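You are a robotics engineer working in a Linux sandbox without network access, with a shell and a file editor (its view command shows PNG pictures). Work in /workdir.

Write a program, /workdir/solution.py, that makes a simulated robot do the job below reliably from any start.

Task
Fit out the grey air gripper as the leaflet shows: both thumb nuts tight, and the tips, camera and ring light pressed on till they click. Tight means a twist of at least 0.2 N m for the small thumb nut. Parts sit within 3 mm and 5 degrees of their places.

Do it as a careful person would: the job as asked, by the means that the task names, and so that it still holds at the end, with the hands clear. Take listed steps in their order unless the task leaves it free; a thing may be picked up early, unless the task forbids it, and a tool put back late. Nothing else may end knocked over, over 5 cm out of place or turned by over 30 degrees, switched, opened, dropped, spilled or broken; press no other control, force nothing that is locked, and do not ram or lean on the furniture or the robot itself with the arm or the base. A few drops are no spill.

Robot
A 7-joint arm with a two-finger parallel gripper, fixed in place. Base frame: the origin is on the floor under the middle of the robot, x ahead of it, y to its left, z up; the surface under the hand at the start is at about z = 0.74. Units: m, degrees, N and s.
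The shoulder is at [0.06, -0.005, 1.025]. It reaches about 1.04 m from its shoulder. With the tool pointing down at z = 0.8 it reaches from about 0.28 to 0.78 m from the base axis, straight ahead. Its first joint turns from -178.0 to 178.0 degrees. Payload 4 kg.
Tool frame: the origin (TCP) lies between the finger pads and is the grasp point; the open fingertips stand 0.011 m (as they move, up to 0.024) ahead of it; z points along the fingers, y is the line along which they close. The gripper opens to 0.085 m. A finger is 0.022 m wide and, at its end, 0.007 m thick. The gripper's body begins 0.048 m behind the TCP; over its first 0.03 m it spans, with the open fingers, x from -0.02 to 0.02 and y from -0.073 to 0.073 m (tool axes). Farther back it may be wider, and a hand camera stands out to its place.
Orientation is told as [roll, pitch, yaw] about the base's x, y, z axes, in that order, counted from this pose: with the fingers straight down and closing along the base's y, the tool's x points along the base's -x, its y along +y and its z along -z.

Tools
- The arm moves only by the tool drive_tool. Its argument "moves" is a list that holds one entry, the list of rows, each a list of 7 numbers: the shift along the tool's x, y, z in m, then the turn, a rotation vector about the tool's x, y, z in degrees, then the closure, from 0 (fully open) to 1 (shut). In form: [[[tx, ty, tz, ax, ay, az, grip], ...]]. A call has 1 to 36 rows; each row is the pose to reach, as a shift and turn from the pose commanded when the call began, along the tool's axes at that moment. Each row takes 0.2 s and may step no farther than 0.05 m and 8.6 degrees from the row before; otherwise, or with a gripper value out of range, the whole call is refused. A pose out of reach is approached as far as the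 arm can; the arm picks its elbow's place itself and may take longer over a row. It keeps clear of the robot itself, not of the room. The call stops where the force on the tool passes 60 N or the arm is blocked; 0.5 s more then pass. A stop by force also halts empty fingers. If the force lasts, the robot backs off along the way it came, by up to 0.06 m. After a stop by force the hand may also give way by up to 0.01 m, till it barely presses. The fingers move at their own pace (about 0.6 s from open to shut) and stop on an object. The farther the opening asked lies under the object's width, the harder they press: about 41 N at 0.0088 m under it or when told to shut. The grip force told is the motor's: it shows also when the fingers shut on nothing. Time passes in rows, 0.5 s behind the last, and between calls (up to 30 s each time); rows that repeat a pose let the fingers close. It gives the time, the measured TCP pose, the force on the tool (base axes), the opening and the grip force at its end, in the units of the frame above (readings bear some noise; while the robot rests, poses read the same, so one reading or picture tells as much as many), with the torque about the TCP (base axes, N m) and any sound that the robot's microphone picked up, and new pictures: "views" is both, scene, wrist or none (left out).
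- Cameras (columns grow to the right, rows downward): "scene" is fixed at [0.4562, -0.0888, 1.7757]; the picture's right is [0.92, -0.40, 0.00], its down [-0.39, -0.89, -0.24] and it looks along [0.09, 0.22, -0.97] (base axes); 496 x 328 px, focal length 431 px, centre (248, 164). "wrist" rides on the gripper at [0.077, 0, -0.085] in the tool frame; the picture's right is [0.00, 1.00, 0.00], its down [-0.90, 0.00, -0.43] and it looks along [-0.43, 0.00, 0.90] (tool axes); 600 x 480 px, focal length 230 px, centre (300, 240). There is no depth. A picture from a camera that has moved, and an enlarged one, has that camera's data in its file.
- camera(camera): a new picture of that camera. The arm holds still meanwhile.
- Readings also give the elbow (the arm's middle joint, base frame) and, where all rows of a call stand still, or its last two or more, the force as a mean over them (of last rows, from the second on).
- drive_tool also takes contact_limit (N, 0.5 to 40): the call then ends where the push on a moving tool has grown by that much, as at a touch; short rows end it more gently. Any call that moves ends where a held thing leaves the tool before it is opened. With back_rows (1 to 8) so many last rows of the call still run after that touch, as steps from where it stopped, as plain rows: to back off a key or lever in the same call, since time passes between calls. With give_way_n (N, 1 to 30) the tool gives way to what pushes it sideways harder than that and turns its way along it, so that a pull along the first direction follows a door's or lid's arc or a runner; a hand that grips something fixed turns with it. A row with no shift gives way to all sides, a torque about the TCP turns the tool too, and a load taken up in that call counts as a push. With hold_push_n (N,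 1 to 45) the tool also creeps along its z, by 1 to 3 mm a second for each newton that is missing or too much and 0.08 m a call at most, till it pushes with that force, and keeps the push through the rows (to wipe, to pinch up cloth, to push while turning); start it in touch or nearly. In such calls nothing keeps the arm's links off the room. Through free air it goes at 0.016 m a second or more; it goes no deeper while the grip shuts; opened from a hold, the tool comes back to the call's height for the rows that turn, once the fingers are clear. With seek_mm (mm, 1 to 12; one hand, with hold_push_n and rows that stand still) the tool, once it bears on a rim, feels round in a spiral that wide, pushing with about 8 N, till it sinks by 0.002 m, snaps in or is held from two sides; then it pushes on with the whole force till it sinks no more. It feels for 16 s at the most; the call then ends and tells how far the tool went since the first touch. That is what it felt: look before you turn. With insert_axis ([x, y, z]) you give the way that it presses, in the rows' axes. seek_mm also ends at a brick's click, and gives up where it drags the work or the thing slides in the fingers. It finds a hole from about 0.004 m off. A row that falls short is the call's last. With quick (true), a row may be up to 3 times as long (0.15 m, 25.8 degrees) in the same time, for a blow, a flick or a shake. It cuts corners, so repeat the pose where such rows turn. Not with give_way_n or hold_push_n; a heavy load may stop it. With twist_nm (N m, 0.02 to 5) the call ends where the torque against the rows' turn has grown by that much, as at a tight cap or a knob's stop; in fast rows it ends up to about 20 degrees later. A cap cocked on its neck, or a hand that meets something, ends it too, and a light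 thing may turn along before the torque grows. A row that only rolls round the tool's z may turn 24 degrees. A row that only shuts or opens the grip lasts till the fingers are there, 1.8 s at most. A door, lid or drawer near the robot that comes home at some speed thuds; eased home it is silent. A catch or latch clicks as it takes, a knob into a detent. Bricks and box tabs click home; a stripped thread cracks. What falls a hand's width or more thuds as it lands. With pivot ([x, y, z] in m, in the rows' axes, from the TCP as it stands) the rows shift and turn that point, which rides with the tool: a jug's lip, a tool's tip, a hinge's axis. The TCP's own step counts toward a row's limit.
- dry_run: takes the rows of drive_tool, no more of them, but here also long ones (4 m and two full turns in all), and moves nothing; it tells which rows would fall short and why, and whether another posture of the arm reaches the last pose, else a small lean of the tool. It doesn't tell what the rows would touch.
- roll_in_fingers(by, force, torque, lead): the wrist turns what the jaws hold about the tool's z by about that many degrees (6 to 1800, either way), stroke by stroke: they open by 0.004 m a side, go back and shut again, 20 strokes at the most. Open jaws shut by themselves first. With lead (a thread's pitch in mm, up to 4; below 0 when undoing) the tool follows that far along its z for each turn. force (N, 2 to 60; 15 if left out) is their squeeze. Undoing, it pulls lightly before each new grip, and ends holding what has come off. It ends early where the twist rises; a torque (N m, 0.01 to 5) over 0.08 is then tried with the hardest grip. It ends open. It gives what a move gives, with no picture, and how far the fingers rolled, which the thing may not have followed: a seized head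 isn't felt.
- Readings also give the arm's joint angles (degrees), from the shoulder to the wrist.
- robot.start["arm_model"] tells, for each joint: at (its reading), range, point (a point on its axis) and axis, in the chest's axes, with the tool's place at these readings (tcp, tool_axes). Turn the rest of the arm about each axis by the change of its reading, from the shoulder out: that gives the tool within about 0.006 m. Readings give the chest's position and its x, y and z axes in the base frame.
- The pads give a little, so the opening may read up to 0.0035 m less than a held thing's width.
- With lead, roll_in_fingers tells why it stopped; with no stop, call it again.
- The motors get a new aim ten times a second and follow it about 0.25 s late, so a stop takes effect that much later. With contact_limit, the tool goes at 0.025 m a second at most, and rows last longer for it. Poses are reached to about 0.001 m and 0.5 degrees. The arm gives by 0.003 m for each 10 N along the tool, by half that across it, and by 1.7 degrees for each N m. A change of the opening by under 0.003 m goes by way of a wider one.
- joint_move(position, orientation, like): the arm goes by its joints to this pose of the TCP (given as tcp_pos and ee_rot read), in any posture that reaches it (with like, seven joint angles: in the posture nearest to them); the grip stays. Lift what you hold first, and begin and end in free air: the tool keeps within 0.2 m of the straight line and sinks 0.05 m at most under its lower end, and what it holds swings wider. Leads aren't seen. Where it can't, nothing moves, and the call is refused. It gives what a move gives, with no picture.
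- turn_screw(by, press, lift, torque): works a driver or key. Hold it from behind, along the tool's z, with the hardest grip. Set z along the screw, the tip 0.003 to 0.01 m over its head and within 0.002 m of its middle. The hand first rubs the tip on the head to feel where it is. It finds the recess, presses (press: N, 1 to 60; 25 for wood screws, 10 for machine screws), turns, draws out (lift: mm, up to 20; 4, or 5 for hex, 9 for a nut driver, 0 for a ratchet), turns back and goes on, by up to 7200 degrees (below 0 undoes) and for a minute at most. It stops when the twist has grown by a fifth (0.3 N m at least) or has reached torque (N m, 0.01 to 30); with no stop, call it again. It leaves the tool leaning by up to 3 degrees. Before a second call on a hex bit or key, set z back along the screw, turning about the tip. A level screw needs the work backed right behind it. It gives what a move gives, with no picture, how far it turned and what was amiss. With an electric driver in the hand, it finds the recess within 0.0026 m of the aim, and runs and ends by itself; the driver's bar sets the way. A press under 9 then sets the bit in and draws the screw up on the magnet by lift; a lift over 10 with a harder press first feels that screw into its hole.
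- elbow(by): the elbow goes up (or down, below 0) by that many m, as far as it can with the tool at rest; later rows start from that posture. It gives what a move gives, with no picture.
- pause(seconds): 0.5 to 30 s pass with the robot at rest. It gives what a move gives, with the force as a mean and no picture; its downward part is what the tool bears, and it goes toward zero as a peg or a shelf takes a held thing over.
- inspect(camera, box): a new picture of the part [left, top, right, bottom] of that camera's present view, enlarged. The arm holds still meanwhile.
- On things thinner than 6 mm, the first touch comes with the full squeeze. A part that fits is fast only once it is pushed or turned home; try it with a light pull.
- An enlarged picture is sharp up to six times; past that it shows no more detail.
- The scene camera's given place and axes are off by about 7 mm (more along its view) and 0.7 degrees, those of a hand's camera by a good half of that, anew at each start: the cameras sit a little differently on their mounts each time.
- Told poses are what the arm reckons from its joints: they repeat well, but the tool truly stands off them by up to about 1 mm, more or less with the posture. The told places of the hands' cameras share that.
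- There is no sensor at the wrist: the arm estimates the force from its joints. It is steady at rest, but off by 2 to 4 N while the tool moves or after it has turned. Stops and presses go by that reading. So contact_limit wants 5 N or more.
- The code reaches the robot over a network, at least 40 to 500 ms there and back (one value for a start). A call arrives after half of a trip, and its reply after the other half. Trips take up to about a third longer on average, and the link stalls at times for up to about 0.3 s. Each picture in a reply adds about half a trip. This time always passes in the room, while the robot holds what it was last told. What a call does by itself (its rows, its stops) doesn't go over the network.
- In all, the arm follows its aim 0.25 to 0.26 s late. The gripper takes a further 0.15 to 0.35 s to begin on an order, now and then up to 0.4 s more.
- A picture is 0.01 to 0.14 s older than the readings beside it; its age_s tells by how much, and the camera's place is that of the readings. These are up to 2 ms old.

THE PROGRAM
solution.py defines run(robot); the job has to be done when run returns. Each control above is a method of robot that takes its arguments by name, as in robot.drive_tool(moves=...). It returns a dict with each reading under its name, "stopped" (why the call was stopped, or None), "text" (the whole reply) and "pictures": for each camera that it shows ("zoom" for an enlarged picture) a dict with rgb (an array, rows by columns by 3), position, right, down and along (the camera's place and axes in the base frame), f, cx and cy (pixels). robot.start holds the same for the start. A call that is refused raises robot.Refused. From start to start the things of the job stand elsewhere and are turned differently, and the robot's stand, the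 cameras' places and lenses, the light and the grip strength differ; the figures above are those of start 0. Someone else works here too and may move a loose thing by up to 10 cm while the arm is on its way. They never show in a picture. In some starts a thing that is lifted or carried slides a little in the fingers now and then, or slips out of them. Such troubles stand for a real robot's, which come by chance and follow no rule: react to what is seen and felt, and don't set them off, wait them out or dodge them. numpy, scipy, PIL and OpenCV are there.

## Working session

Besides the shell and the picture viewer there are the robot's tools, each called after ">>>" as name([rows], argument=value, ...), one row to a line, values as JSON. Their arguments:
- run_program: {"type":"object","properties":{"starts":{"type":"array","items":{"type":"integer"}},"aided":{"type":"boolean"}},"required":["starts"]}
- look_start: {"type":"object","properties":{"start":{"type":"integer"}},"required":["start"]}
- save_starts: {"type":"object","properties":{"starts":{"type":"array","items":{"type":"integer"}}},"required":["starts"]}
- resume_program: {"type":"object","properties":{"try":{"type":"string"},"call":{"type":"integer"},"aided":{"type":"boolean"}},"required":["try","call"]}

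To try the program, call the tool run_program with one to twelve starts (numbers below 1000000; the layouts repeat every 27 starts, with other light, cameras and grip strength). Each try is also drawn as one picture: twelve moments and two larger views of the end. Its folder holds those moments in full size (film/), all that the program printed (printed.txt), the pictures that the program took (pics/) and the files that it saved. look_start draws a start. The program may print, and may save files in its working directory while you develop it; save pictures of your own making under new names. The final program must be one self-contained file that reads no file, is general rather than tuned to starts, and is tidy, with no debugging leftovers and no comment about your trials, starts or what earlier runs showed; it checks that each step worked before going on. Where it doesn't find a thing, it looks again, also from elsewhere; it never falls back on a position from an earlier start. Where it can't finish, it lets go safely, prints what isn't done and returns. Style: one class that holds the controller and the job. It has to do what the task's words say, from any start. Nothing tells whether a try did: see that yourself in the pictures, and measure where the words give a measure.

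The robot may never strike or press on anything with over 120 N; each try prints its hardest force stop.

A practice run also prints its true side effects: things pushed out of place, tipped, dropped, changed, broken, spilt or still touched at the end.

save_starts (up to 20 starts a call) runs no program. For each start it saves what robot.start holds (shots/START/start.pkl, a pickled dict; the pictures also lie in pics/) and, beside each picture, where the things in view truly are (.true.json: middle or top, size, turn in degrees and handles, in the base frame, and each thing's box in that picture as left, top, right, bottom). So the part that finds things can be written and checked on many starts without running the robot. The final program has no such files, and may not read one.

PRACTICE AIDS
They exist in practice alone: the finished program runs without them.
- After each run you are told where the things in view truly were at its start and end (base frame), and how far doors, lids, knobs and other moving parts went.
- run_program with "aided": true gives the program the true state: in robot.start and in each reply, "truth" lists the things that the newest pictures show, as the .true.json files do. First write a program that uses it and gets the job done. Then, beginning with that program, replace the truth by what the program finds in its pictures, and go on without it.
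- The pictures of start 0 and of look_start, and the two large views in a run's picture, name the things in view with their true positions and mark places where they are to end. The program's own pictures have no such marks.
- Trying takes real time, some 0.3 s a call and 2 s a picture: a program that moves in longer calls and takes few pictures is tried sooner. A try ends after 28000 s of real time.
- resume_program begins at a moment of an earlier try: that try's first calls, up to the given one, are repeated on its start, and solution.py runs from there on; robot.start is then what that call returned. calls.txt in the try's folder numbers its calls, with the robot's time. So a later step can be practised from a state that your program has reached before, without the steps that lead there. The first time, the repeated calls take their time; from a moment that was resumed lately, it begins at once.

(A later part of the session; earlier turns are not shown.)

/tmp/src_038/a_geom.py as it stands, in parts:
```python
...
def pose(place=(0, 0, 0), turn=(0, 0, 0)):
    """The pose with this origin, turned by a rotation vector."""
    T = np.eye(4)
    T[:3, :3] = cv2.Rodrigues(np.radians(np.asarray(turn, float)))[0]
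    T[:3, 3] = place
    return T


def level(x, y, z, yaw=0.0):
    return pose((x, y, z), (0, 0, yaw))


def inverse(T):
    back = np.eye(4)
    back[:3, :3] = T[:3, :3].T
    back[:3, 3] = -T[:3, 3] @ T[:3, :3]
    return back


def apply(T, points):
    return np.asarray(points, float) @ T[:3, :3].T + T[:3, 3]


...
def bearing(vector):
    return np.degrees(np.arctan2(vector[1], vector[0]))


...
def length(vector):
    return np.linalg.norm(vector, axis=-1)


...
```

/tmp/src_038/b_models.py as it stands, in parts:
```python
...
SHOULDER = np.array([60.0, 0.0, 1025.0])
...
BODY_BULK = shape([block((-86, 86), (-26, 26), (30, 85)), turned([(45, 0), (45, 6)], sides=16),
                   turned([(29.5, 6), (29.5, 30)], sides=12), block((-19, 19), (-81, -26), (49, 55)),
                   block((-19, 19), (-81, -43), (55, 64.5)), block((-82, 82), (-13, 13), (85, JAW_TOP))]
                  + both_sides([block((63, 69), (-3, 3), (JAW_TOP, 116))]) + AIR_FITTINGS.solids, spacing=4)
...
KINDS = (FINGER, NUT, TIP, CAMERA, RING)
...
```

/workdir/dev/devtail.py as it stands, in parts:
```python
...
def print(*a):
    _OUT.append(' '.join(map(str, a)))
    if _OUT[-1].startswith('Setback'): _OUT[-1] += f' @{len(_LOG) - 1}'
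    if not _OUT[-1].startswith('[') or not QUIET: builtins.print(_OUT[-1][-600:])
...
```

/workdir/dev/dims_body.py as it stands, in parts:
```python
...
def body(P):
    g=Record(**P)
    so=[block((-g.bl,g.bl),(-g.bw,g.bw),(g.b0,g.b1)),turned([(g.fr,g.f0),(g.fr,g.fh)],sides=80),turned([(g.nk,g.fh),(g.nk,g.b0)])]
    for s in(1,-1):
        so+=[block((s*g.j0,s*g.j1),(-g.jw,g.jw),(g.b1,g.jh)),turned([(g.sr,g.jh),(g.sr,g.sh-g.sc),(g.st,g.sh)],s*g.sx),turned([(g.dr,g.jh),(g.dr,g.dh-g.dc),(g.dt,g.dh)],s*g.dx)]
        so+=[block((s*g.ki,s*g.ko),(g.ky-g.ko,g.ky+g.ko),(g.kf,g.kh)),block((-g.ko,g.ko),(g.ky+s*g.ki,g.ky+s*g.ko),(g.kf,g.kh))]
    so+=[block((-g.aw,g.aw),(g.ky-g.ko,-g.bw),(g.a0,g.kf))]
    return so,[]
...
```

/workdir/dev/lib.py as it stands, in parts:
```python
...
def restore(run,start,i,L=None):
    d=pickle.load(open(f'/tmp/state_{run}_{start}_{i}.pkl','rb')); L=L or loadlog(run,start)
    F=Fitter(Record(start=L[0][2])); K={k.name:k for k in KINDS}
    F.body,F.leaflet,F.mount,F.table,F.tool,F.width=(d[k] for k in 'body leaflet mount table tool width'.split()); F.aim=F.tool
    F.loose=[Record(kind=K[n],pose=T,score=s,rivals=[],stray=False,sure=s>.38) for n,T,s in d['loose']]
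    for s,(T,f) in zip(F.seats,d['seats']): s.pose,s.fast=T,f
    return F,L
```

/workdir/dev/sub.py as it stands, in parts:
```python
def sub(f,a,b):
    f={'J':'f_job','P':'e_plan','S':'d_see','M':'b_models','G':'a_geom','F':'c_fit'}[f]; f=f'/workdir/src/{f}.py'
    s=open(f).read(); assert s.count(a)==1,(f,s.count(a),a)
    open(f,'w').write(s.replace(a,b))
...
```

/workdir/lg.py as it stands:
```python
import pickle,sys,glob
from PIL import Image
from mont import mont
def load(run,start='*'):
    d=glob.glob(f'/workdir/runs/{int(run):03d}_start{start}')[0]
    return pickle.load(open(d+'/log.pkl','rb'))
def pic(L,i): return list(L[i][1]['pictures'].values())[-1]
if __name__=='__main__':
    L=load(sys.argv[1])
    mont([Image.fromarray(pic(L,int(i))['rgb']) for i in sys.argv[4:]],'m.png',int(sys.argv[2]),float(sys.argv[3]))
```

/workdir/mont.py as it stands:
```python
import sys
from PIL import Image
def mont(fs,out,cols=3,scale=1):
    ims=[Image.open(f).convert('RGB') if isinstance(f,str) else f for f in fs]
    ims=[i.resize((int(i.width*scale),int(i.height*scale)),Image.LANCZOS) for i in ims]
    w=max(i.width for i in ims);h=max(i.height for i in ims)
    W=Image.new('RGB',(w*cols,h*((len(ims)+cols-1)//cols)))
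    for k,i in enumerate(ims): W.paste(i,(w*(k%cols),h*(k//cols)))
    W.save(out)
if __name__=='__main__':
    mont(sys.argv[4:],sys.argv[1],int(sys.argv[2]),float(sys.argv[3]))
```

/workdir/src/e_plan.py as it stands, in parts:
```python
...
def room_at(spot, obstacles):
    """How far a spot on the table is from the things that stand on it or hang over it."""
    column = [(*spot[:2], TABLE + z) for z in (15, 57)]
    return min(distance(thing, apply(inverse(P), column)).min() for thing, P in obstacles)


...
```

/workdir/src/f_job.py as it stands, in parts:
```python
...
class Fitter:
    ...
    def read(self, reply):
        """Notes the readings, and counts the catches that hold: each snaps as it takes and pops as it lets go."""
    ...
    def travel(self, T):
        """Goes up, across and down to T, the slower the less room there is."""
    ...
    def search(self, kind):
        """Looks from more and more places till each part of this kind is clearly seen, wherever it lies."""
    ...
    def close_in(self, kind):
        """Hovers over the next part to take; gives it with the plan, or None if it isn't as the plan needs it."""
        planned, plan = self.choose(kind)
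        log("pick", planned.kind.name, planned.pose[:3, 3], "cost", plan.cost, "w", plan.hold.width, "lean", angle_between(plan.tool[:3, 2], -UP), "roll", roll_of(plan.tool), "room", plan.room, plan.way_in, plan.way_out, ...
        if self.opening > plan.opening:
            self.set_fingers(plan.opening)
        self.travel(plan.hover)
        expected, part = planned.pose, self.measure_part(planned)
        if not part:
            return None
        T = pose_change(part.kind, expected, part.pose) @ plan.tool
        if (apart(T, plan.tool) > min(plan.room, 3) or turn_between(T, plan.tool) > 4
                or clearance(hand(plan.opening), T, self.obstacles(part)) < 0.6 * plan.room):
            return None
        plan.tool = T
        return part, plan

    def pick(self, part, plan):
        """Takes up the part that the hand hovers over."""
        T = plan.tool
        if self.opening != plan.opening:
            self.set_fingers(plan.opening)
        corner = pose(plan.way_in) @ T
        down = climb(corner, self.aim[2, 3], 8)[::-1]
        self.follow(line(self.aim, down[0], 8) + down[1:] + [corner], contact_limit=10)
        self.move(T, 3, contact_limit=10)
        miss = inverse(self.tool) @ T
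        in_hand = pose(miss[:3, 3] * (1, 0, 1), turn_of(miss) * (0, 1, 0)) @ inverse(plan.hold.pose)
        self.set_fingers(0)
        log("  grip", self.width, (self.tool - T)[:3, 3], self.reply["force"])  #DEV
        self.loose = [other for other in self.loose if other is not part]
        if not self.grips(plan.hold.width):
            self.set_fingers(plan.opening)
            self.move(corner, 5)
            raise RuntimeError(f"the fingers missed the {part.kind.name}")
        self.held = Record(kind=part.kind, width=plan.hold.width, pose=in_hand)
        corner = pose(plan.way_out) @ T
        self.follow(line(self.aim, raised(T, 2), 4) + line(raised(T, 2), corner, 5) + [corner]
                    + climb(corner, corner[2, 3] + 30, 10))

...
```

```bash
cd /workdir && sed -n '480,740p' src/f_job.py
```

```text
        self.free_force = self.force
        self.drive(line(self.aim, raised(T, entry + 2), 2) + line(raised(T, entry + 2), raised(T, -7), 2),
                   touching=True, contact_limit=6)
        log("  lower", (self.tool - T)[:3, 3], self.reply["force"], bool(self.reply["stopped"]), self.catches)  #DEV
        return self.tool[2, 3] - T[2, 3]

    def bear(self, way, force, give, catches=np.inf):
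        """Bears ever harder in a direction till it feels that force, has gone as far as give or so many catches hold.

        Gives the greatest force that it felt.
        """
        start, felt = self.tool, 0.0
        for _ in range(10):
            if felt > force or (self.tool - start)[:3, 3] @ way > give or self.catches >= catches:
                break
            step = np.clip((force - felt) / 2.2, 1.5, 4.5)
            self.drive(line(self.aim, pose(way * step) @ self.aim, 1.6), touching=True)
            felt = max(felt, (self.free_force - self.force) @ way)
            log("  bear", (self.tool - start)[:3, 3], self.force - self.free_force, self.width, self.catches)  #DEV
        return felt

    def let_go(self, rise):
        """Eases the load on the held part, opens the fingers and lifts them clear."""
        held, self.held = self.held, None
        self.drive(line(self.aim, raised(self.tool, -1.5 * held.kind.snaps), 4), touching=True)
        self.set_fingers(held.width + FINGER_ROOM - 2)
        self.follow(climb(self.aim, self.aim[2, 3] + rise, 10))

    def put_down(self, places):
        """Stands the held part on the table."""
        kind = self.held.kind
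        placing, _ = self.hover_over(places)
        self.lower(placing.place.pose @ inverse(self.held.pose), 3)
        self.loose.append(Record(kind=kind, pose=placing.place.pose, score=1.0, sure=True, stray=False, rivals=[]))
        self.let_go(OVER_PARTS - lowest(hand(self.width), self.tool))

    def put_on(self, places):
        """Brings the held part home on one of the seats, and checks that it is there."""
        kind, catches = self.held.kind, self.catches + 1
        for nudge in NUDGES:
            placing, view = self.hover_over(places)
            seat = placing.place.seat
            home = self.measure_seat(view, seat) @ placing.place.spin
            T = home @ inverse(self.held.pose)
            T = pose(nudge[0] * np.cross(UP, T[:3, 1]) + nudge[1] * T[:3, 1]) @ T
            gap = self.lower(T, kind.entry)
            if gap < -4:
                raise RuntimeError(f"the {kind.name} does not bear on its seat")
            if gap < (3 if kind is FINGER else kind.entry - 3):
                break
            self.move(placing.hover, 6)
            if abs(gap - kind.entry) < 8:
                self.held.pose = inverse(self.tool) @ raised(self.tool @ self.held.pose, kind.entry - 0.5 - gap)
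        else:
            raise RuntimeError(f"the {kind.name} does not go onto its seat")
        if kind.snaps:
            self.bear(-UP, 25, gap + 1, catches)
        seat.pose = home
        self.let_go(kind.entry + HOVER + 12)
        self.check_seated(seat, home)
        seat.fast = kind is FINGER or (kind.snaps and self.catches >= catches)

    def press_home(self, seat):
        """Presses with the fingertips on a part that is on its seat but may not be home."""
        kind, home = seat.kind, self.seat_pose(seat)
        opening = 26 * (kind is RING)
        top = kind.bulk.corners[kind.bulk.corners[:, 2] == kind.bulk.high[2]].mean(0)
        hold = raised(pose(top), tip_ahead(opening)) @ POINTING_DOWN
        places = [Record(pose=home @ pose(top, (0, 0, yaw)) @ pose(-top)) for yaw in range(0, 360, 30)]
        placing = plan_placing(kind, opening, hold, places, self.obstacles(seat), self.tool)
        if not placing:
            raise RuntimeError(f"the hand can't get at the {kind.name}")
        self.travel(placing.hover)
        self.check_seated(seat, seat.pose)
        self.set_fingers(opening)
        gap = self.lower(placing.tool, kind.entry)
        felt = self.bear(-UP, 19, gap + 3)
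        gap, catches = self.tool[2, 3] - placing.tool[2, 3], self.catches
        log("  pressed", felt, gap, catches)  #DEV
        self.drive(line(self.aim, raised(self.tool, 3), 5))
        self.move(placing.hover)
        self.check_seated(seat, seat.pose)
        if felt < 15 or gap > 1.8 or self.catches < catches:
            raise RuntimeError(f"the {kind.name} does not click")
        seat.fast = True

    def fit(self, kind):
        """Fits one more part of this kind, by way of a free spot on the table where it lies awkwardly."""
        vacancies = wanted = len(self.free_seats(kind))
        misses = 0
        for _ in range(12):
            if len(self.known(kind)) < wanted:
                self.search(kind)
                wanted = min(len(self.known(kind)), vacancies)
            if len(self.free_seats(kind)) < vacancies:
                return
            if not wanted:
                raise RuntimeError(f"no {kind.name} was found")
            if found := self.close_in(kind):
                part, plan = found
                self.pick(part, plan)
                if plan.places[0].seat:
                    return self.put_on(plan.places)
                self.put_down(plan.places)
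            misses = 0 if found else misses + 1
            if misses % 4 == 3:
                self.forget(kind)
        raise RuntimeError(f"no good hold on the {kind.name} was found")

    # ------------------------------------------------------------------ tightening nuts

    def spin_down(self, grip, depth):
        """Runs a nut that far down its stud with light strokes about this tool pose; they slip once it is home."""
        width, lead = NUT.grips[0].width, THREAD_PITCH * STROKE / 360
        sweep = np.linspace(STROKE / 2, -STROKE / 2, 6)
        for strokes in np.arange(3 * np.ceil(depth / lead / 3)).reshape(-1, 3):
            path = []
            for stroke in strokes:
                path += [grip @ level(0, 0, min(stroke * lead, depth), angle) for angle in sweep]
                path += [grip @ level(0, 0, min((stroke + k / 5) * lead, depth), -angle)
                         for k, angle in enumerate(sweep)]
            if self.drive(path, ([width + 7] * 6 + [width - 4.7] * 6) * 3, touching=True):
                raise RuntimeError(f"the arm was stopped: {self.reply['stopped']}")
            log("  strokes", self.tool[:3, 3], self.reply["force"], self.width, self.reply["gripper_force"])  #DEV
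        self.drive([self.aim @ level(0, 0, 0, angle - STROKE / 2) for angle in sweep], [width + 7] * 6)

    def twist(self):
        """Twists the nut between the fingers with the hardest grip; tells whether the full torque was felt."""
        self.set_fingers(0)
        strong = self.reply["gripper_force"] > 30
        self.read(self.robot.roll_in_fingers(by=50, lead=THREAD_PITCH, force=40, torque=NUT_TORQUE))
        self.aim, self.opening = self.tool, self.width
        log("  roll", strong, [l for l in self.reply["text"].splitlines() if l.startswith(("stop", "fing", "heard"))])  #DEV
        return strong and "rose to the torque" in self.reply["text"]

    def thumb(self, grip):
        """Thumbs a nut on with the back of the shut fingers, for when the pads slip; tells whether it stood the twist.

        It is done twice, half a facet apart, so that the push on the rim once adds to the twist. The push goes
        about straight out from the shoulder, so that two joints of the wrist share the load.
        """
        self.set_fingers(0)
        outward = np.clip(wrap(bearing(grip[:3, 3] - SHOULDER) + 5 - bearing(self.body[:, 1])), -18, 18)
        twists = []
        for yaw in (outward - 7.5, outward + 7.5):
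            T = grip @ level(0, 0, -4, -yaw)
            inward = T[:3, 1] * np.sign(T[:3, 1] @ self.body[:3, 1])
            onward = np.cross(UP, inward)
            beside = pose(-(NUT_RADIUS + 11) * inward - 3 * onward) @ T
            self.follow(line(self.aim, raised(beside, self.aim[2, 3] - beside[2, 3]), 10))
            self.move(beside, 8, contact_limit=10)
            self.free_force = self.force
            self.bear(inward, 25.5, 11)
            twists.append(self.bear(onward, 21, 6) * NUT_RADIUS / 1000)
            touch = self.tool
            self.follow(line(self.aim, touch, 6) + line(touch, pose(-7 * inward) @ touch, 4))
        log("  thumb", twists)  #DEV
        return np.mean(twists) > TIGHT

    def tighten(self, seat):
        """Screws a nut that is on its stud down and tightens it."""
        width, home = NUT.grips[0].width, TABLE + NUT_SEAT
        hold = min((level(0, 0, 5.5 + tip_ahead(width), yaw) @ POINTING_DOWN for yaw in (0, 180)),
                   key=lambda hold: abs(roll_of(self.seat_pose(seat) @ hold)))
        wound = level(0, 0, 0, STROKE / 2)
        tight = False
        for _ in range(4):
            self.travel(raised(self.seat_pose(seat) @ hold @ wound, 24))
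            self.set_fingers(width + 7)
            stud = self.measure_seat(self.look_closely([(NUT.bulk, seat.pose)], 30), seat)
            self.check_seated(seat, raised(stud, seat.pose[2, 3] - stud[2, 3]))
            left = np.clip(seat.pose[2, 3] - home, 0, THREAD_LENGTH)
            log("  nut left", seat.pose[2, 3] - home, tight)  #DEV
            if tight and left < 2.2:
                seat.fast = True
                return
            depth = THREAD_LENGTH if left > 4 else left + 0.3
            grip = raised(stud, home - stud[2, 3]) @ hold
            self.move(raised(grip @ wound, depth + 3), 8, contact_limit=10)
            self.spin_down(raised(grip, depth), depth)
            seat.pose = raised(seat.pose, home + 1 - seat.pose[2, 3])
            tight = self.twist()
            self.move(raised(self.aim, 16))
            tight = tight or self.thumb(grip)
        raise RuntimeError("a thumb nut does not come tight")

    # ------------------------------------------------------------------ the whole job

    def advance(self):
        """Does the next step of the leaflet."""
        due = [seat for seat in self.seats if not seat.fast]
        begun = [seat for seat in due if seat.kind is due[0].kind and seat.pose is not None]
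        if not self.surveyed:
            self.survey()
        elif not due:
            self.check_all()
        elif not begun:
            self.fit(due[0].kind)
        elif begun[0].kind is NUT:
            self.tighten(begun[0])
        else:
            self.press_home(begun[0])

    def find_room(self):
        """Brings the held part over a free spot of the table, upright if it can, unless it is over one already."""
        kind, T, obstacles = self.held.kind, self.tool @ self.held.pose, self.obstacles()
        drop = TABLE - lowest(self.riders(), self.tool)
        way_down = line(self.tool, raised(self.tool, drop), 10)
        if T[2, 2] > 0.98 and path_clearance(self.riders(), way_down, obstacles, 12) >= 12:
            return
        for rest in (kind.rests[0], pose((*-T[:2, 3], drop)) @ T):
            places = table_places(kind, roomy_spot(T[:3, 3], obstacles), [rest])
            if placing := plan_placing(kind, self.held.width, inverse(self.held.pose), places, obstacles, self.tool):
                return self.travel(placing.hover)

    def back_off(self, stuck):
        """After a setback: lays down what the fingers still hold, on the spot if stuck, and lifts the hand clear."""
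        self.drive(line(self.aim, self.tool, 5))
        if self.held:
            if not stuck:
                self.find_room()
            low = raised(self.aim, TABLE - 10 - lowest(self.riders(), self.tool))
            self.drive(line(self.aim, low, 3), touching=True, contact_limit=6)
            self.let_go(30)
        else:
            self.set_fingers(min(self.width + 6, FULL_OPENING))
        self.drive(climb(self.aim, TABLE + 250, 12))

    def attempt(self, step, *arguments):
        """Runs a step and tells whether it worked."""
        try:
            step(*arguments)
        except (RuntimeError, self.robot.Refused) as setback:
            print(f"Setback: {setback}")
            return False
        return True

    def work(self):
        """Goes on till the job is done, or till time or patience runs out."""
        setbacks = in_a_row = 0
        while not self.finished and self.reply["time"] < TIME_ALLOWED:
            if STOP_AFTER == "survey" and self.surveyed: return  #DEV
            if self.attempt(self.advance):
                in_a_row = 0
                continue
            setbacks, in_a_row = setbacks + 1, in_a_row + 1
            is_clear = any(self.attempt(self.back_off, stuck) for stuck in (False, False, False, True))
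            if not is_clear or setbacks == SETBACKS_ALLOWED or in_a_row == SETBACKS_IN_A_ROW:
                break
        undone = [seat.kind.name for seat in self.seats if not seat.fast]
        print("The air gripper is fitted out." if self.finished else "Not done: " + ", ".join(undone or ["last check"]))


def run(robot):
    Fitter(robot).work()
```

```bash
cd /workdir && cat src/a_geom.py src/b_models.py; cat dev/t_shove.py dev/lib.py dev/sub.py
```

```text
"""Fits out the air gripper: fingers, thumb nuts, rubber tips, camera and ring light.

Lengths are in millimetres and angles in degrees; metres appear only in the robot's calls.
Poses are 4 x 4 matrices.
"""
import contextlib
import functools
import heapq
import itertools
from operator import itemgetter
from types import SimpleNamespace as Record

import cv2
import numpy as np
from scipy.optimize import differential_evolution
from scipy.spatial import ConvexHull
from scipy.spatial.transform import Rotation

first = itemgetter(0)

# ---------------------------------------------------------------------------- poses


def pose(place=(0, 0, 0), turn=(0, 0, 0)):
    """The pose with this origin, turned by a rotation vector."""
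    T = np.eye(4)
    T[:3, :3] = cv2.Rodrigues(np.radians(np.asarray(turn, float)))[0]
    T[:3, 3] = place
    return T


def level(x, y, z, yaw=0.0):
    return pose((x, y, z), (0, 0, yaw))


def inverse(T):
    back = np.eye(4)
    back[:3, :3] = T[:3, :3].T
    back[:3, 3] = -T[:3, 3] @ T[:3, :3]
    return back


def apply(T, points):
    return np.asarray(points, float) @ T[:3, :3].T + T[:3, 3]


def raised(T, by):
    return pose((0, 0, by)) @ T


def turn_of(T):
    return Rotation.from_matrix(T[:3, :3]).as_rotvec(degrees=True)


def apart(A, B):
    return length(A[:3, 3] - B[:3, 3])


def turn_between(A, B):
    return np.degrees(np.arccos(np.clip(((A[:3, :3] * B[:3, :3]).sum() - 1) / 2, -1, 1)))


def bearing(vector):
    return np.degrees(np.arctan2(vector[1], vector[0]))


def angle_between(a, b):
    return np.degrees(np.arctan2(np.linalg.norm(np.cross(a, b)), np.dot(a, b)))


def wrap(angle, period=360.0):
    return (angle + period / 2) % period - period / 2


def length(vector):
    return np.linalg.norm(vector, axis=-1)


# ---------------------------------------------------------------------------- shapes


def block(xs, ys, zs):
    """Corners of a box with these ranges."""
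    return np.array(list(itertools.product(xs, ys, zs)), float)


def turned(profile, x=0.0, y=0.0, sides=40):
    """Corners of a turned piece with this profile of (radius, height)."""
    a = np.arange(sides) * 2 * np.pi / sides
    return np.vstack([np.c_[x + r * np.cos(a), y + r * np.sin(a), np.full(sides, z)] for r, z in profile])


def shape(solids, circles=(), spacing=1.5):
    """A thing made of convex solids and of flat circles (x, y, z, radius, facing up or down).

    It holds each solid's planes, and points along all edges with the two faces that meet there.
    """
    corners, planes, rows = [], [], []

    def add_edge(piece, a, b, face_a, face_b):
        base = sum(map(len, corners))
        span = length(piece[a] - piece[b]) / spacing
        count = max(1, int(span))
        rows.extend((base + a, base + b, (k + 0.5) / count, span / count, *face_a, *face_b) for k in range(count))

    for piece in solids:
        hull = ConvexHull(piece)
        planes.append(np.unique(hull.equations.round(5), axis=0))
        for i, neighbours in enumerate(hull.neighbors):
            for k, j in enumerate(neighbours):
                if i < j and hull.equations[i, :3] @ hull.equations[j, :3] < 0.9999:
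                    add_edge(piece, *np.delete(hull.simplices[i], k), hull.equations[i, :3], hull.equations[j, :3])
        corners.append(piece)
    for x, y, z, radius, up in circles:
        piece = turned([(radius, z)], x, y)
        for k in range(len(piece)):
            add_edge(piece, k, (k + 1) % len(piece), (0, 0, up), (0, 0, up))
        corners.append(piece)
    rows, corners = np.array(rows), np.vstack(corners)
    a, b = corners[rows[:, 0].astype(int)], corners[rows[:, 1].astype(int)]
    bend = (rows[:, 4:7] * rows[:, 7:]).sum(1)
    low, high = corners.min(0), corners.max(0)
    return Record(solids=list(solids), planes=planes, corners=corners, low=low, high=high, middle=(low + high) / 2,
                  radius=length(corners - (low + high) / 2).max(), points=a + rows[:, 2:3] * (b - a),
                  tangents=(b - a) / length(b - a)[:, None], weights=np.sqrt(rows[:, 3]),
                  rows=rows,  #DEV
                  faces=(rows[:, 4:7], rows[:, 7:]), sharp=(bend < 0.8) | (bend > 0.9999))


def hidden(thing, eye, points, margin=-0.05):
    """Which points the thing, grown by the margin, hides from the eye; all in the thing's frame."""
    out = np.zeros(len(points), bool)
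    for planes in thing.planes:
        start = points @ planes[:, :3].T + planes[:, 3] - margin
        rate = planes[:, :3] @ eye + planes[:, 3] - margin - start
        cross = -start / np.where(np.abs(rate) < 1e-9, 1e-9, rate)
        enter = np.where(rate <= -1e-9, cross, 0).max(1, initial=0)
        leave = np.where(rate > -1e-9, cross, 1).min(1, initial=1)
        out |= enter < leave
    return out


def behind(things, eye, points, margin=-0.05):
    """Which points any of these (shape, pose) hides from the eye."""
    out = np.zeros(len(points), bool)
    for thing, T in things:
        out |= hidden(thing, apply(inverse(T), eye), apply(inverse(T), points), margin)
    return out


def lowest(things, T=np.eye(4)):
    """The height of the lowest corner of these (shape, pose), all moved by T."""
    return min(apply(T @ P, thing.corners)[:, 2].min() for thing, P in things)


def distance(thing, points):
    """How far the points, in the thing's frame, are at least outside it."""
    return np.min([(points @ planes[:, :3].T + planes[:, 3]).max(1) for planes in thing.planes], axis=0)


# ---------------------------------------------------------------------------- the robot

TABLE = 740.0
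SHOULDER = np.array([60.0, 0.0, 1025.0])
UPPER_ARM, FOREARM, WRIST_BEHIND = 420.8, 314.3, 309.5
EASY_REACH, WRIST_REACH, WRIST_BEND = 718.0, 732.0, 111.0
FULL_OPENING = 85.2
UP = np.array([0.0, 0.0, 1.0])
POINTING_DOWN = np.diag([-1.0, 1.0, -1.0, 1.0])
HAND_EYE = np.array([77.0, 0.0, -85.0])
NOMINAL_MOUNT = pose((77, 0, -85), (0, -25.5, 0)) @ level(0, 0, 0, 90)  #DEV


def tip_ahead(opening):
    """How far the fingertips stand ahead of the TCP; they swing forward as they shut."""
    return np.sqrt(57.5 ** 2 - (opening / 2 - 5.7) ** 2) - 33.0


def slab(half_depth, outline):
    """Corners of a plate with this outline in y and z."""
    return np.array([(x, y, z) for x in (-half_depth, half_depth) for y, z in outline], float)


@functools.lru_cache(None)
def hand_shape(opening, whole=True):
    """The gripper in the tool's frame; the whole hand has the camera and the wrist too."""
    h, t = opening / 2, tip_ahead(opening)
    swing = np.radians(46 * (1 - opening / FULL_OPENING) - 7)
    ky, kz = 30.6 + 31.7 * np.cos(swing), -83.5 + 31.7 * np.sin(swing)
    side = [np.vstack([block((-x, x), (h, h + 7.5), (t - z,)) for x, z in ((9, 0), (11, 2), (11, 38))]),
            slab(7.5, [(h + 7, t - 7), (h + 12, t - 9), (h + 14.5, t - 14), (h + 14.5, t - 45), (h + 7, t - 45)]),
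            slab(14, [(h + 2, t - 38), (h + 14, t - 38), (h + 30, t - 46), (h + 32, t - 51), (ky + 6, kz + 3),
                      (ky + 5, kz - 5), (31, -92), (20, -80)]),
            slab(19.5, [(h + 2, t - 39), (h + 12, t - 39), (h + 14, t - 46), (20, -82), (7, -78)])]
    palm = np.vstack([block((-17, 17), (-22, 22), (-62,)), turned([(41, -84), (41, -142)], sides=12)])
    rest = [turned([(41, -142), (48, -200), (48, -350)], sides=8), block((-54, -30), (-21, 21), (-114, -76)),
            np.vstack([block((60, 102), (-17, 17), (-116, -74)), block((36,), (-6, 6), (-124, -110))]),
            block((30, 80), (-48, 48), (-162, -134))]
    return shape(side + [piece * (1, -1, 1) for piece in side] + [palm] + rest * whole, spacing=5)


# ---------------------------------------------------------------------------- the things
# The body's x runs along its jaws, and the camera's socket is on its -y side.

JAW_TOP, STUD_X, SOCKET_Y, NUT_SEAT = 95.0, 66.0, -62.0, 103.0
THREAD_PITCH, THREAD_LENGTH = 1.0, 6.3


def both_sides(solids):
    return solids + [piece * (-1, 1, 1) for piece in solids]


BODY = shape([block((-85.4, 85.4), (-25.7, 25.7), (30.7, 84.6)), turned([(43.8, 0), (43.8, 4.9)], sides=60),
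              turned([(28.6, 4.9), (28.6, 30.7)]), block((-18.9, 18.9), (-81, -25.7), (49.6, 54.3)),
              block((-19, 19), (-81, -78.4), (54.3, 64.1)), block((-19, 19), (-45.5, -42.9), (54.3, 64.1))]
             + both_sides([block((16.45, 19.05), (-81, -42.9), (54.3, 64.1)),
                           block((14.5, 81.3), (-12.4, 12.4), (84.6, JAW_TOP)),
                           turned([(2.92, JAW_TOP), (2.92, 114.6), (2, 115.9)], STUD_X),
                           turned([(2.45, JAW_TOP), (2.45, 100.2), (1.25, 101.9)], 40)]))
AIR_FITTINGS = shape(both_sides([block((49.5, 60.5), (-38, -26), (39, 52))]))
BODY_BULK = shape([block((-86, 86), (-26, 26), (30, 85)), turned([(45, 0), (45, 6)], sides=16),
                   turned([(29.5, 6), (29.5, 30)], sides=12), block((-19, 19), (-81, -26), (49, 55)),
                   block((-19, 19), (-81, -43), (55, 64.5)), block((-82, 82), (-13, 13), (85, JAW_TOP))]
                  + both_sides([block((63, 69), (-3, 3), (JAW_TOP, 116))]) + AIR_FITTINGS.solids, spacing=4)
BODY_SURROUND = shape([block((-110, 110), (62, 95), (-1, 1)), block((-60, 60), (-140, -106), (-1, 1))]
                      + both_sides([block((111, 146), (-70, 70), (-1, 1)), block((52, 111), (-100, -62), (-1, 1))]),
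                      spacing=50)
LEAFLET_PROFILE = [(-96.5, 0), (60, 265), (63, 263), (-93, 0)]
LEAFLET_FACE = shape([slab(210, LEAFLET_PROFILE)], spacing=8)
LEAFLET_SURROUND = shape([block((-240, 240), (-150, -108), (-1, 1))]
                         + both_sides([slab(20, LEAFLET_PROFILE) + (240, 0, 0)]), spacing=50)
LEAFLET_BULK = shape([slab(220, [(-101, 0), (53, 275), (70, 275), (108, 0)])], spacing=8)


def kind_of_part(name, blocks, profiles, circles, colour, grips, spin, rests, entry, dark=False, snaps=True):
    """A sort of part. It stands on its origin, and looks the same after each spin about its z.

    It is made of blocks, of turned profiles that each stand at some x, and of flat circles. The colour is a test of a
    pixel's tints, and a dark part has black pieces too. A grip is (width, the ends of the line that the pads bear on,
    bearings of the hand, cost). The rests are the turns in which it can lie when it has toppled, and the entry is how
    far it slides onto its seat.
    """
    def solids(sides):
        return [block(*ranges) for ranges in blocks] + [turned(profile, x, sides=sides) for x, profile in profiles]

    bulk = shape(solids(16), spacing=4)
    grips = [Record(width=width, spots=np.linspace(a, b, 20), span=length(np.subtract(a, b)), bearings=bearings,
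                    cost=cost) for width, a, b, bearings, cost in grips]
    turns = [pose(turn=turn) for turn in [(0, 0, 0), *rests]]
    return Record(name=name, shape=shape(solids(40), circles, spacing=1.0), bulk=bulk, colour=colour, dark=dark,
                  grips=grips, spin=spin, spins=[level(0, 0, 0, yaw) for yaw in range(0, 360, spin)],
                  rests=[raised(turn, TABLE - lowest([(bulk, turn)])) for turn in turns], entry=entry, snaps=snaps)


def is_blue(red, blue, bright):
    return np.where(bright > 0.15, (blue - red > 0.58) & (blue > 0.25), (blue - red > 0.75) & (blue > 0.42))


def is_brass(red, blue, bright):
    return np.where(bright > 0.3, blue - red < 0.07, blue < -0.3) & (red > -0.25) & (red < 0.45)


def is_orange(red, blue, bright):
    return red > 0.5


def is_green(red, blue, bright):
    return (red < -0.35) & (blue < 0.1)


def is_black_or_white(red, blue, bright):
    return ((blue - red > 0.08) & (blue - red < 0.5) & (red > -0.3)) | (bright < -0.9)


def is_grey(red, blue, bright):
    return (blue - red > 0.19) | (bright < -1.0)


def is_paper(red, blue, bright):
    return (blue - red > 0.075) & (blue - red < 0.195) & (bright > -1.0)


ANY_SPIN = 15
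FINGER = kind_of_part(
    "finger", blocks=[((-31.7, 31.7), (-9.75, 9.75), (0, 7.9)), ((-31.6, -20.4), (-7.85, 7.85), (7.9, 54.7))],
    profiles=[(-26, [(3, 54.7), (3, 63.8), (1.8, 66)])], circles=[(-8, 0, 7.9, 3.05, 1), (18, 0, 7.9, 3.55, 1)],
    grips=[(16, (-26, 0, 14), (-26, 0, 54), (0, 180), 0), (12, (-26, 0, 14), (-26, 0, 54), (90, 270), 1.5),
           (20, (0, 0, 4), (30, 0, 4), (0, 180), 4), (6, (-26, 0, 56), (-26, 0, 64), range(0, 360, 30), 5)],
    colour=is_blue, spin=360, rests=[(92, 0, 0), (-92, 0, 0), (0, -90, 0)], entry=21, dark=True, snaps=False)
NUT = kind_of_part(
    "thumb nut", blocks=[],
    profiles=[(0, [(8.1, 0), (8.1, 4.9)]), (0, [(12.3, 4.9), (12.8, 5.7), (12.8, 14.1), (12.3, 14.9)])],
    circles=[(0, 0, 14.9, 3.3, 1), (0, 0, 0, 3.3, -1)], grips=[(26, (0, 0, 5.5), (0, 0, 14.5), (0,), 0)],
    colour=is_brass, spin=ANY_SPIN, rests=[(0, 90, 0), (0, 180, 0), (0, 44, 0)], entry=6.7, snaps=False)
TIP = kind_of_part(
    "rubber tip", blocks=[], profiles=[(0, [(7.5, 0), (7.5, 17.8), (4.3, 25.3)])], circles=[(0, 0, 0, 3.3, -1)],
    grips=[(15, (0, 0, 2), (0, 0, 17.5), (0,), 0)], colour=is_orange, spin=ANY_SPIN, rests=[(0, 90, 0)], entry=11)
CAMERA = kind_of_part(
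    "camera", blocks=[((-14.25, 14.25), (-14.25, 14.25), (0, 29.5))],
    profiles=[(0, [(13, 29.5), (13, 39.6)]), (0, [(10.05, 39.6), (10.05, 52), (8.85, 54.6)])], circles=[],
    grips=[(29, (0, 0, 11), (0, 0, 29), (0,), 0), (20, (0, 0, 41), (0, 0, 52), range(0, 90, 15), 3.5)],
    colour=is_green, spin=90, rests=[(0, 90, 0)], entry=10, dark=True)
RING = kind_of_part(
    "ring light", blocks=[], profiles=[(0, [(22, 0), (22, 12)])],
    circles=[(0, 0, 12.95, 20.5, 1), (0, 0, 12.95, 12.35, 1), (0, 0, 12, 10.4, 1), (0, 0, 0, 10.4, -1)],
    grips=[(44, (0, 0, 1.5), (0, 0, 12), (0,), 0)],
    colour=is_black_or_white, spin=ANY_SPIN, rests=[(0, 90, 0), (0, 180, 0)], entry=15, dark=True)
KINDS = (FINGER, NUT, TIP, CAMERA, RING)


def leaflet_seats():
    """Where the parts go: each on the body, or on the part of another seat. A nut's seat is the start of its thread."""
    def seat(kind, local, host=None):
        return Record(kind=kind, local=local, host=host, pose=None, fast=False)

    fingers = [seat(FINGER, level(0, 0, 0, yaw) @ level(48, 0, JAW_TOP)) for yaw in (0, 180)]
    camera = seat(CAMERA, level(0, SOCKET_Y, 55.2))
    nuts = [seat(NUT, level(x, 0, NUT_SEAT + THREAD_LENGTH)) for x in (STUD_X, -STUD_X)]
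    tips = [seat(TIP, level(-26, 0, 55), finger) for finger in fingers]
    return [*fingers, *nuts, *tips, camera, seat(RING, level(0, 0, 40.1), camera)]

from lib import *
def show(F,part,obs):
    t=time.time(); p=plan_shoving(part,obs); B=inverse(F.body)
    print('part',apply(B@part.pose,part.kind.bulk.middle),'%.0fs'%(time.time()-t),end=' ')
    if p: print('cost %.1f crowd %.0f>%.0f'%(p.cost,p.was,p.crowded),'A',(B@p.tool)[:3,3],'stroke',(B@p.end-B@p.tool)[:2,3],'z',(B@p.tool)[:3,2],'y',(B@p.tool)[:3,1],'gap %.1f'%path_clearance(hand(0),[p.tool]+line(p.tool,p.end,3),obs),'span',[round(length(arm_at(T)[1]-SHOULDER)) for T in (p.tool,p.end)],p.coming.sidestep,apply(B,np.c_[p.places,[740,740]])[:,:2].ravel(),flush=True)
    else: print(None,flush=True)
    return p
if __name__=='__main__':
  if sys.argv[1]=='24':
    F,L=restore(38,24,159); part=F.known(TIP)[0]; part.pose=F.body@level(-70,31,0)
    show(F,part,F.obstacles(part)[:2]); show(F,part,F.obstacles(part))
  else:
    F,L=restore(38,22,134); print([(p.kind.name,(inverse(F.body)@p.pose)[:3,3],p.pose[2,2]) for p in F.loose])
    part=Record(kind=NUT,pose=level(673,-106,740)); show(F,part,F.obstacles(part)[:5])
import sys,pickle,json,time,glob; sys.path.insert(0,'/workdir')
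for f in sorted(glob.glob('/workdir/src/[a-z]_*.py')): exec(compile(open(f).read(),f,'exec'))
from mont import mont; from PIL import Image
from lg import load,pic
np.set_printoptions(precision=2,suppress=True,linewidth=170)
def toolof(r):
    T=np.eye(4);T[:3,:3]=Rotation.from_euler('xyz',r['ee_rot'],degrees=True).as_matrix();T=T@POINTING_DOWN;T[:3,3]=np.array(r['tcp_pos'])*1000;return T
def camof(s):
    C=np.eye(4);C[:3]=np.c_[s['right'],s['down'],s['along'],s['position']*1000];return C
def outline(v,thing,T,im=None,col=(255,0,255)):
    im=v.rgb.copy() if im is None else im
    for p in thing.solids:
        q=apply(T,p)
        if q[:,2].min()>3: cv2.polylines(im,[cv2.convexHull(project(v,q).round().astype(np.int32))],True,col,1)
    return im
def lastpose(L,i):
    while 'tcp_pos' not in L[i][1]: i-=1
    return L[i][1]
def log(*a): print(*[f"{x:.2f}" if isinstance(x,(float,np.floating)) else x for x in a])
STOP_AFTER=None
def loadlog(run,start='*'):
    L=pickle.load(open(glob.glob(f'/workdir/runs/{int(run):03d}_start{start}/log.pkl')[0],'rb'))
    for n,k,r in L:
        if isinstance(r,dict):
            for p in r['pictures'].values(): p['rgb']=cv2.imdecode(p['rgb'],1)
    return L
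def restore(run,start,i,L=None):
    d=pickle.load(open(f'/tmp/state_{run}_{start}_{i}.pkl','rb')); L=L or loadlog(run,start)
    F=Fitter(Record(start=L[0][2])); K={k.name:k for k in KINDS}
    F.body,F.leaflet,F.mount,F.table,F.tool,F.width=(d[k] for k in 'body leaflet mount table tool width'.split()); F.aim=F.tool
    F.loose=[Record(kind=K[n],pose=T,score=s,rivals=[],stray=False,sure=s>.38) for n,T,s in d['loose']]
    for s,(T,f) in zip(F.seats,d['seats']): s.pose,s.fast=T,f
    return F,L
def sub(f,a,b):
    f={'J':'f_job','P':'e_plan','S':'d_see','M':'b_models','G':'a_geom','F':'c_fit'}[f]; f=f'/workdir/src/{f}.py'
    s=open(f).read(); assert s.count(a)==1,(f,s.count(a),a)
    open(f,'w').write(s.replace(a,b))
def between(f,a,b,new):
    f={'J':'f_job','P':'e_plan','S':'d_see','M':'b_models','G':'a_geom','F':'c_fit'}[f]; f=f'/workdir/src/{f}.py'
    s=open(f).read(); i=s.index(a); j=s.index(b,i+1)
    open(f,'w').write(s[:i]+new+s[j:])
```

```bash
cd /workdir/dev && export OMP_NUM_THREADS=1 OPENBLAS_NUM_THREADS=1 && python - <<'E'
from sub import *
sub('J','plan.way_in, plan.way_out, "direct"','plan.coming.sidestep, plan.leaving.sidestep, "direct"')
sub('J','self.travel(plan.hover)','self.travel(plan.coming.hover)')
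sub('J','corner = pose(plan.way_in) @ T','corner = pose(plan.coming.sidestep) @ T')
sub('J','corner = pose(plan.way_out) @ T','corner = pose(plan.leaving.sidestep) @ T')
E
cat > t3.py <<'E'
from lib import *
F,L=restore(38,24,159)
print(F.body[:3,3],bearing(F.body[:,0]),bearing(F.body[:3,3]-SHOULDER),length((F.body[:3,3]-SHOULDER)[:2]))
print('leaflet',(inverse(F.body)@F.leaflet)[:3,3],bearing((inverse(F.body)@F.leaflet)[:,0]))
print('shoulder in body',apply(inverse(F.body),SHOULDER))
for p in F.loose: print(p.kind.name,(inverse(F.body)@p.pose)[:3,3])
E
python t3.py; sed -n 1,30p ../runs/038_start24/out.txt | cut -c1-200
```

```text
[ 149.75 -650.14  740.  ] -179.72690664919776 -82.1404971232556 656.3093653730683
leaflet [-101.86  229.98    0.  ] -11.856199281815998
shoulder in body [  86.65 -650.56  285.  ]
ring light [185.4    8.54   0.  ]
camera [-238.56   -9.59    0.  ]
rubber tip [-70.11  32.     0.  ]
[3 5s] body [ 147.29 -651.52] -179.85 0.66
[3 5s] leaflet [ 258.55 -884.38] 169.55 0.84
[17 26s] calib [ 149.75 -650.14] -179.73 [-2.38  1.48 10.64] [-0.34 -0.1  -0.28] [0.74 0.79 0.82 0.76]
[17 26s] leaflet [ 252.7  -879.63] 168.42 0.73
[17 26s]   ring light [ -35.98 -660.44  740.  ] [0.   0.   5.87] (0.92, 0.98)
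[17 26s]   thumb nut [ 262.41 -614.46  740.  ] [ 0.   0.  -0.6] (0.93, 0.93)
[17 26s]   rubber tip [  46.88 -573.74  740.  ] [ 0.    0.   -0.71] (0.91, 0.97)
[17 26s]   thumb nut [ 380.71 -522.28  740.  ] [0.   0.   1.28] (0.92, 0.96)
[17 26s]   camera [ 387.21 -637.84  740.  ] [ 0.    0.   79.93] (0.9, 0.83)
[17 26s]   finger [ 264.5  -514.59  740.  ] [  0.    0.  126.8] (0.74, 0.96)
[17 26s]   finger [ 113.02 -515.39  740.  ] [  -0.     -0.   -154.82] (0.82, 0.94)
[17 26s]   rubber tip [ 219.15 -680.12  740.  ] [0.   0.   0.11] (0.64, 1.0)
[17 26s] pick finger [ 113.02 -515.39  740.  ] cost 0.29 w 16 lean 0.00 roll 106.55 room 6.00 [0. 0. 3.] [0. 0. 3.] direct
[22 41s]   part [ 114.11 -514.84  740.  ] [  -0.     -0.   -155.16] 1.00 (0.74, 0.96)
[25 50s]   grip 16.10 [-0.   -0.28 -0.21] [-0.7, -0.3, -0.2]
[29 56s]   held [ 0.15 -0.07  0.23] [-0.    0.03  0.  ] 0.97
[29 56s]   seat [ 0.02  0.25 -0.16] -0.05 0.79
[31 60s]   lower [-0.39 -0.2  20.64] [1.1, 0.7, 1.1] True 0
[34 64s]   held [-0.35  0.02  0.02] [-0.   -0.11  0.  ] 0.97
[34 64s]   seat [ 0.28  0.15 -0.16] 0.00 0.81
[36 70s]   lower [ 0.41  0.16 -0.08] [-1.5, -1.0, -1.0] True 0
[40 74s]   seated [0.04 0.38 0.  ] -0.47 0.99
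[40 74s] pick finger [ 264.85 -514.01  740.  ] cost 0.50 w 16 lean 0.00 roll 14.40 room 6.00 [0. 0. 3.] [0. 0. 3.] direct
[44 79s]   part [ 265.41 -515.8   740.  ] [  0.     0.   126.83] 0.99 (0.72, 0.94)
[48 89s]   grip 16.10 [-0.19 -0.39  0.69] [-0.9, -0.5, 1.4]
[52 98s]   held [ 0.54 -0.04  0.14] [ 0.   -0.26  0.  ] 0.98
[52 98s]   seat [-0.46  0.06 -0.12] 0.18 0.75
[54 104s]   lower [-0.37 -0.48  0.17] [-0.4, -0.5, 1.6] True 0
[58 109s]   seated [ 0.14 -0.44  0.  ] 0.01 0.99
[58 109s] pick thumb nut [ 263.24 -615.21  740.  ] cost 0.37 w 26 lean 0.00 roll -111.60 room 5.87 [0. 0. 3.] [0. 0. 3.] direct
```

```bash
cd /workdir/dev && export OMP_NUM_THREADS=1 OPENBLAS_NUM_THREADS=1 && cat > t3.py <<'E'
from lib import *
D=pickle.load(open('layouts.pkl','rb')); print(type(D)); 
x=D[0]; print(x if len(str(x))<1500 else str(x)[:1500])
E
python t3.py; cat t_plan.py | head -30
```

```text
<class 'dict'>
(array([[  0.  ,   1.  ,   0.  , 649.59],
       [ -1.  ,   0.  ,   0.  ,  50.31],
       [  0.  ,   0.  ,   1.  , 740.  ],
       [  0.  ,   0.  ,   0.  ,   1.  ]]), [('finger', array([[  0.14,   0.99,   0.  , 683.  ],
       [ -0.99,   0.14,   0.  , 259.  ],
       [  0.  ,   0.  ,   1.  , 740.  ],
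       [  0.  ,   0.  ,   0.  ,   1.  ]])), ('finger', array([[ -1.  ,  -0.05,   0.  , 566.  ],
       [  0.05,  -1.  ,   0.  ,  21.  ],
       [  0.  ,   0.  ,   1.  , 740.  ],
       [  0.  ,   0.  ,   0.  ,   1.  ]])), ('nut', array([[ -0.95,   0.31,   0.  , 564.  ],
       [ -0.31,  -0.95,  -0.  , 263.  ],
       [ -0.  ,   0.  ,   1.  , 740.  ],
       [  0.  ,   0.  ,   0.  ,   1.  ]])), ('tip', array([[  0.48,   0.87,   0.  , 714.  ],
       [ -0.87,   0.48,   0.  , -39.  ],
       [  0.  ,   0.  ,   1.  , 740.  ],
       [  0.  ,   0.  ,   0.  ,   1.  ]])), ('nut', array([[  0.66,   0.75,   0.  , 540.  ],
       [ -0.75,   0.66,   0.  , 188.  ],
       [  0.  ,   0.  ,   1.  , 740.  ],
       [  0.  ,   0.  ,   0.  ,   1.  ]])), ('tip', array([[  -0.59,   -0.81,    0.  ,  619.  ],
       [   0.81,   -0.59,    0.  , -194.  ],
       [   0.  ,    0.  ,    1.  ,  740.  ],
       [   0.  ,    0.  ,    0.  ,    1.  ]])), ('camera', array([[  0.63,  -0.78,   0.  , 447.  ],
       [  0.78,   0.63,   0.  , 341.  ],
       [  0.  ,   0.  ,   1.  , 740.  ],
       [  0.  ,   0.  ,   0.  ,   1.  ]])), ('light', array([[   0.96,   -0.29,    0.  ,  679.  ],
       [   0.29,    0.96,  
from lib import *
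LL=pickle.load(open('layouts.pkl','rb'))
K=dict(finger=FINGER,nut=NUT,tip=TIP,camera=CAMERA,light=RING)
def bodyof(i):
    B=LL[i][0]
    if i==17: return level(458,-459,740,-135)
    if i==4: return level(600,100,740,-90)
    return level(*(np.round(B[:2,3]/50)*50),740,-90)
if __name__=='__main__':
  for i in map(int,sys.argv[1:]):
    B=bodyof(i); parts=[Record(kind=K[n],pose=Q) for n,Q in LL[i][1]]
    fixed=[(BODY_BULK,B),(LEAFLET_BULK,B@level(0,280,0))]
    seats={'finger':[level(48,0,95),level(-48,0,95,180)],'thumb nut':[level(66,0,103+6),level(-66,0,103+6)],'rubber tip':[level(22,0,150),level(-22,0,150)],'camera':[level(0,-62,55)],'ring light':[level(0,-62,95)]}
    now=B@level(0,0,250,-90)@POINTING_DOWN
    for kind in KINDS:
        for p in sorted([p for p in parts if p.kind is kind],key=lambda p:apart(p.pose,B)):
            parts=[q for q in parts if q is not p]
            obs=fixed+[(q.kind.bulk,q.pose) for q in parts]
            places=[Record(pose=B@s@sp,k=k) for k,s in enumerate(seats[kind.name]) for sp in kind.spins]
            t=time.time(); pl=plan_transfer(p,places,obs,now); t=time.time()-t
            k=0
            if pl:
                pl.width=pl.hold.width;pl.hold=pl.hold.pose;q=plan_placing(kind,pl.width,pl.hold,pl.places,obs,pl.tool); k=getattr(q.place,'k',0)
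                print(i,kind.name,(inverse(B)@p.pose)[:2,3].round(),f'{t:.1f}s cost {pl.cost:.1f} w{pl.width} lean {angle_between(pl.tool[:3,2],-UP):.0f} roll {roll_of(pl.tool):.0f} room {pl.room:.1f} tip',apply(pl.hold,[0,0,tip_ahead(pl.width)]).round(1),pl.way_in.round(),pl.way_out.round(),'' if pl.places is places else 'REGRASP',f'side {np.degrees(pl.tool[2,1]):.0f} place {q.cost:.1f} roll {roll_of(q.tool):.0f}',flush=True)
            else: print(i,kind.name,(inverse(B)@p.pose)[:2,3].round(),f'{t:.1f}s NONE',flush=True)
            fixed.append((kind.bulk,B@seats[kind.name].pop(k)))
```

```bash
cd /workdir/dev && export OMP_NUM_THREADS=1 OPENBLAS_NUM_THREADS=1 && cat > t3.py <<'E'
from lib import *
import re
K={k.name:k for k in KINDS}
out={}
for f in sorted(glob.glob('/workdir/runs/0[23]*_start*/out.txt')):
    s=int(re.search(r'start(\d+)',f).group(1)); t=open(f).read().split('pick')[0]
    m=re.search(r'calib \[\s*(\S+)\s+(\S+)\s*\] (\S+)',t)
    lf=re.findall(r'leaflet \[\s*(\S+)\s+(\S+)\s*\] (\S+)',t)
    ps=re.findall(r'\]   (finger|thumb nut|rubber tip|camera|ring light) \[([^\]]+)\] \[([^\]]+)\]',t)
    if m and len(ps)>=len(out.get(s%27,(0,0,[]))[2]):
        out[s%27]=(level(float(m[1]),float(m[2]),740,float(m[3])),level(float(lf[-1][0]),float(lf[-1][1]),740,float(lf[-1][2])),[(n,pose(np.array(a.split(),float),np.array(b.split(),float))) for n,a,b in ps])
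pickle.dump(out,open('layouts2.pkl','wb'))
for i,(B,Lf,ps) in sorted(out.items()):
    print(i,len(ps),round(length((B[:3,3]-SHOULDER)[:2])),[(n,(inverse(B)@T)[:2,3].round(),round(r)) for n,T in ps if (r:=room_at(T[:3,3],[(BODY_BULK,B)]))<60 and n!='finger'])
E
python t3.py
```

```text
0 8 592 [('rubber tip', array([89., 63.]), 37)]
1 8 549 [('ring light', array([105.,  20.]), 19), ('thumb nut', array([-107.,  -80.]), 47), ('rubber tip', array([ -31., -107.]), 26)]
2 8 592 [('thumb nut', array([83., 79.]), 53), ('rubber tip', array([ -27., -104.]), 23)]
3 8 549 [('rubber tip', array([68., 73.]), 47), ('thumb nut', array([-82., -66.]), 28)]
4 8 549 [('ring light', array([74., 70.]), 44), ('camera', array([ 61., -73.]), 35)]
5 8 640 [('rubber tip', array([119., -47.]), 33), ('camera', array([ 38., -70.]), 19)]
6 8 549 [('rubber tip', array([ 48., -47.]), 9), ('camera', array([-53.,  52.]), 26)]
7 8 590 [('rubber tip', array([  17., -101.]), 20), ('thumb nut', array([-138.,  -76.]), 52), ('thumb nut', array([ 73., -92.]), 54), ('ring light', array([120.,  21.]), 34)]
8 8 670 [('thumb nut', array([ 92., -36.]), 10), ('thumb nut', array([-74., -61.]), 23)]
9 8 592 [('rubber tip', array([  61., -111.]), 42), ('thumb nut', array([  14., -135.]), 54), ('camera', array([-75., -70.]), 32)]
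10 8 647 [('rubber tip', array([-124.,  -45.]), 38), ('thumb nut', array([-48., -71.]), 29)]
11 8 576 [('rubber tip', array([-85., -58.]), 25), ('camera', array([-105.,   63.]), 37)]
12 8 641 [('thumb nut', array([-73.,  44.]), 18), ('thumb nut', array([-115.,  -60.]), 34)]
13 8 592 [('rubber tip', array([130.,   8.]), 44), ('camera', array([-90., -60.]), 30)]
14 8 609 [('rubber tip', array([116., -30.]), 30), ('thumb nut', array([  22., -112.]), 31), ('thumb nut', array([117.,  47.]), 31)]
15 8 549 [('thumb nut', array([-42., -96.]), 23), ('ring light', array([140., -85.]), 59)]
16 8 598 [('rubber tip', array([-136.,   -3.]), 50)]
17 8 608 [('ring light', array([  46., -120.]), 39), ('rubber tip', array([-140.,   32.]), 54), ('thumb nut', array([95., 39.]), 13), ('thumb nut', array([-93., -61.]), 32)]
18 8 549 [('rubber tip', array([-107.,    7.]), 21)]
19 8 598 [('rubber tip', array([108., -30.]), 22), ('camera', array([-128.,   -9.]), 42)]
20 8 540 [('rubber tip', array([-108.,   48.]), 22), ('thumb nut', array([116., -21.]), 30)]
21 8 609 [('thumb nut', array([ 96., -93.]), 55), ('rubber tip', array([ -46., -106.]), 27)]
22 8 592 [('thumb nut', array([10., 63.]), 20)]
23 8 540 [('ring light', array([ 5., 74.]), 29), ('camera', array([  32., -107.]), 26)]
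24 8 656 [('thumb nut', array([-113.,  -35.]), 27), ('rubber tip', array([103., -77.]), 42), ('rubber tip', array([-69.,  30.]), 4)]
25 8 592 [('thumb nut', array([ -15., -129.]), 48), ('camera', array([-115.,  -60.]), 34)]
26 8 540 [('ring light', array([ 46., -91.]), 27), ('thumb nut', array([59., 67.]), 41), ('camera', array([-116.,   35.]), 30)]
```

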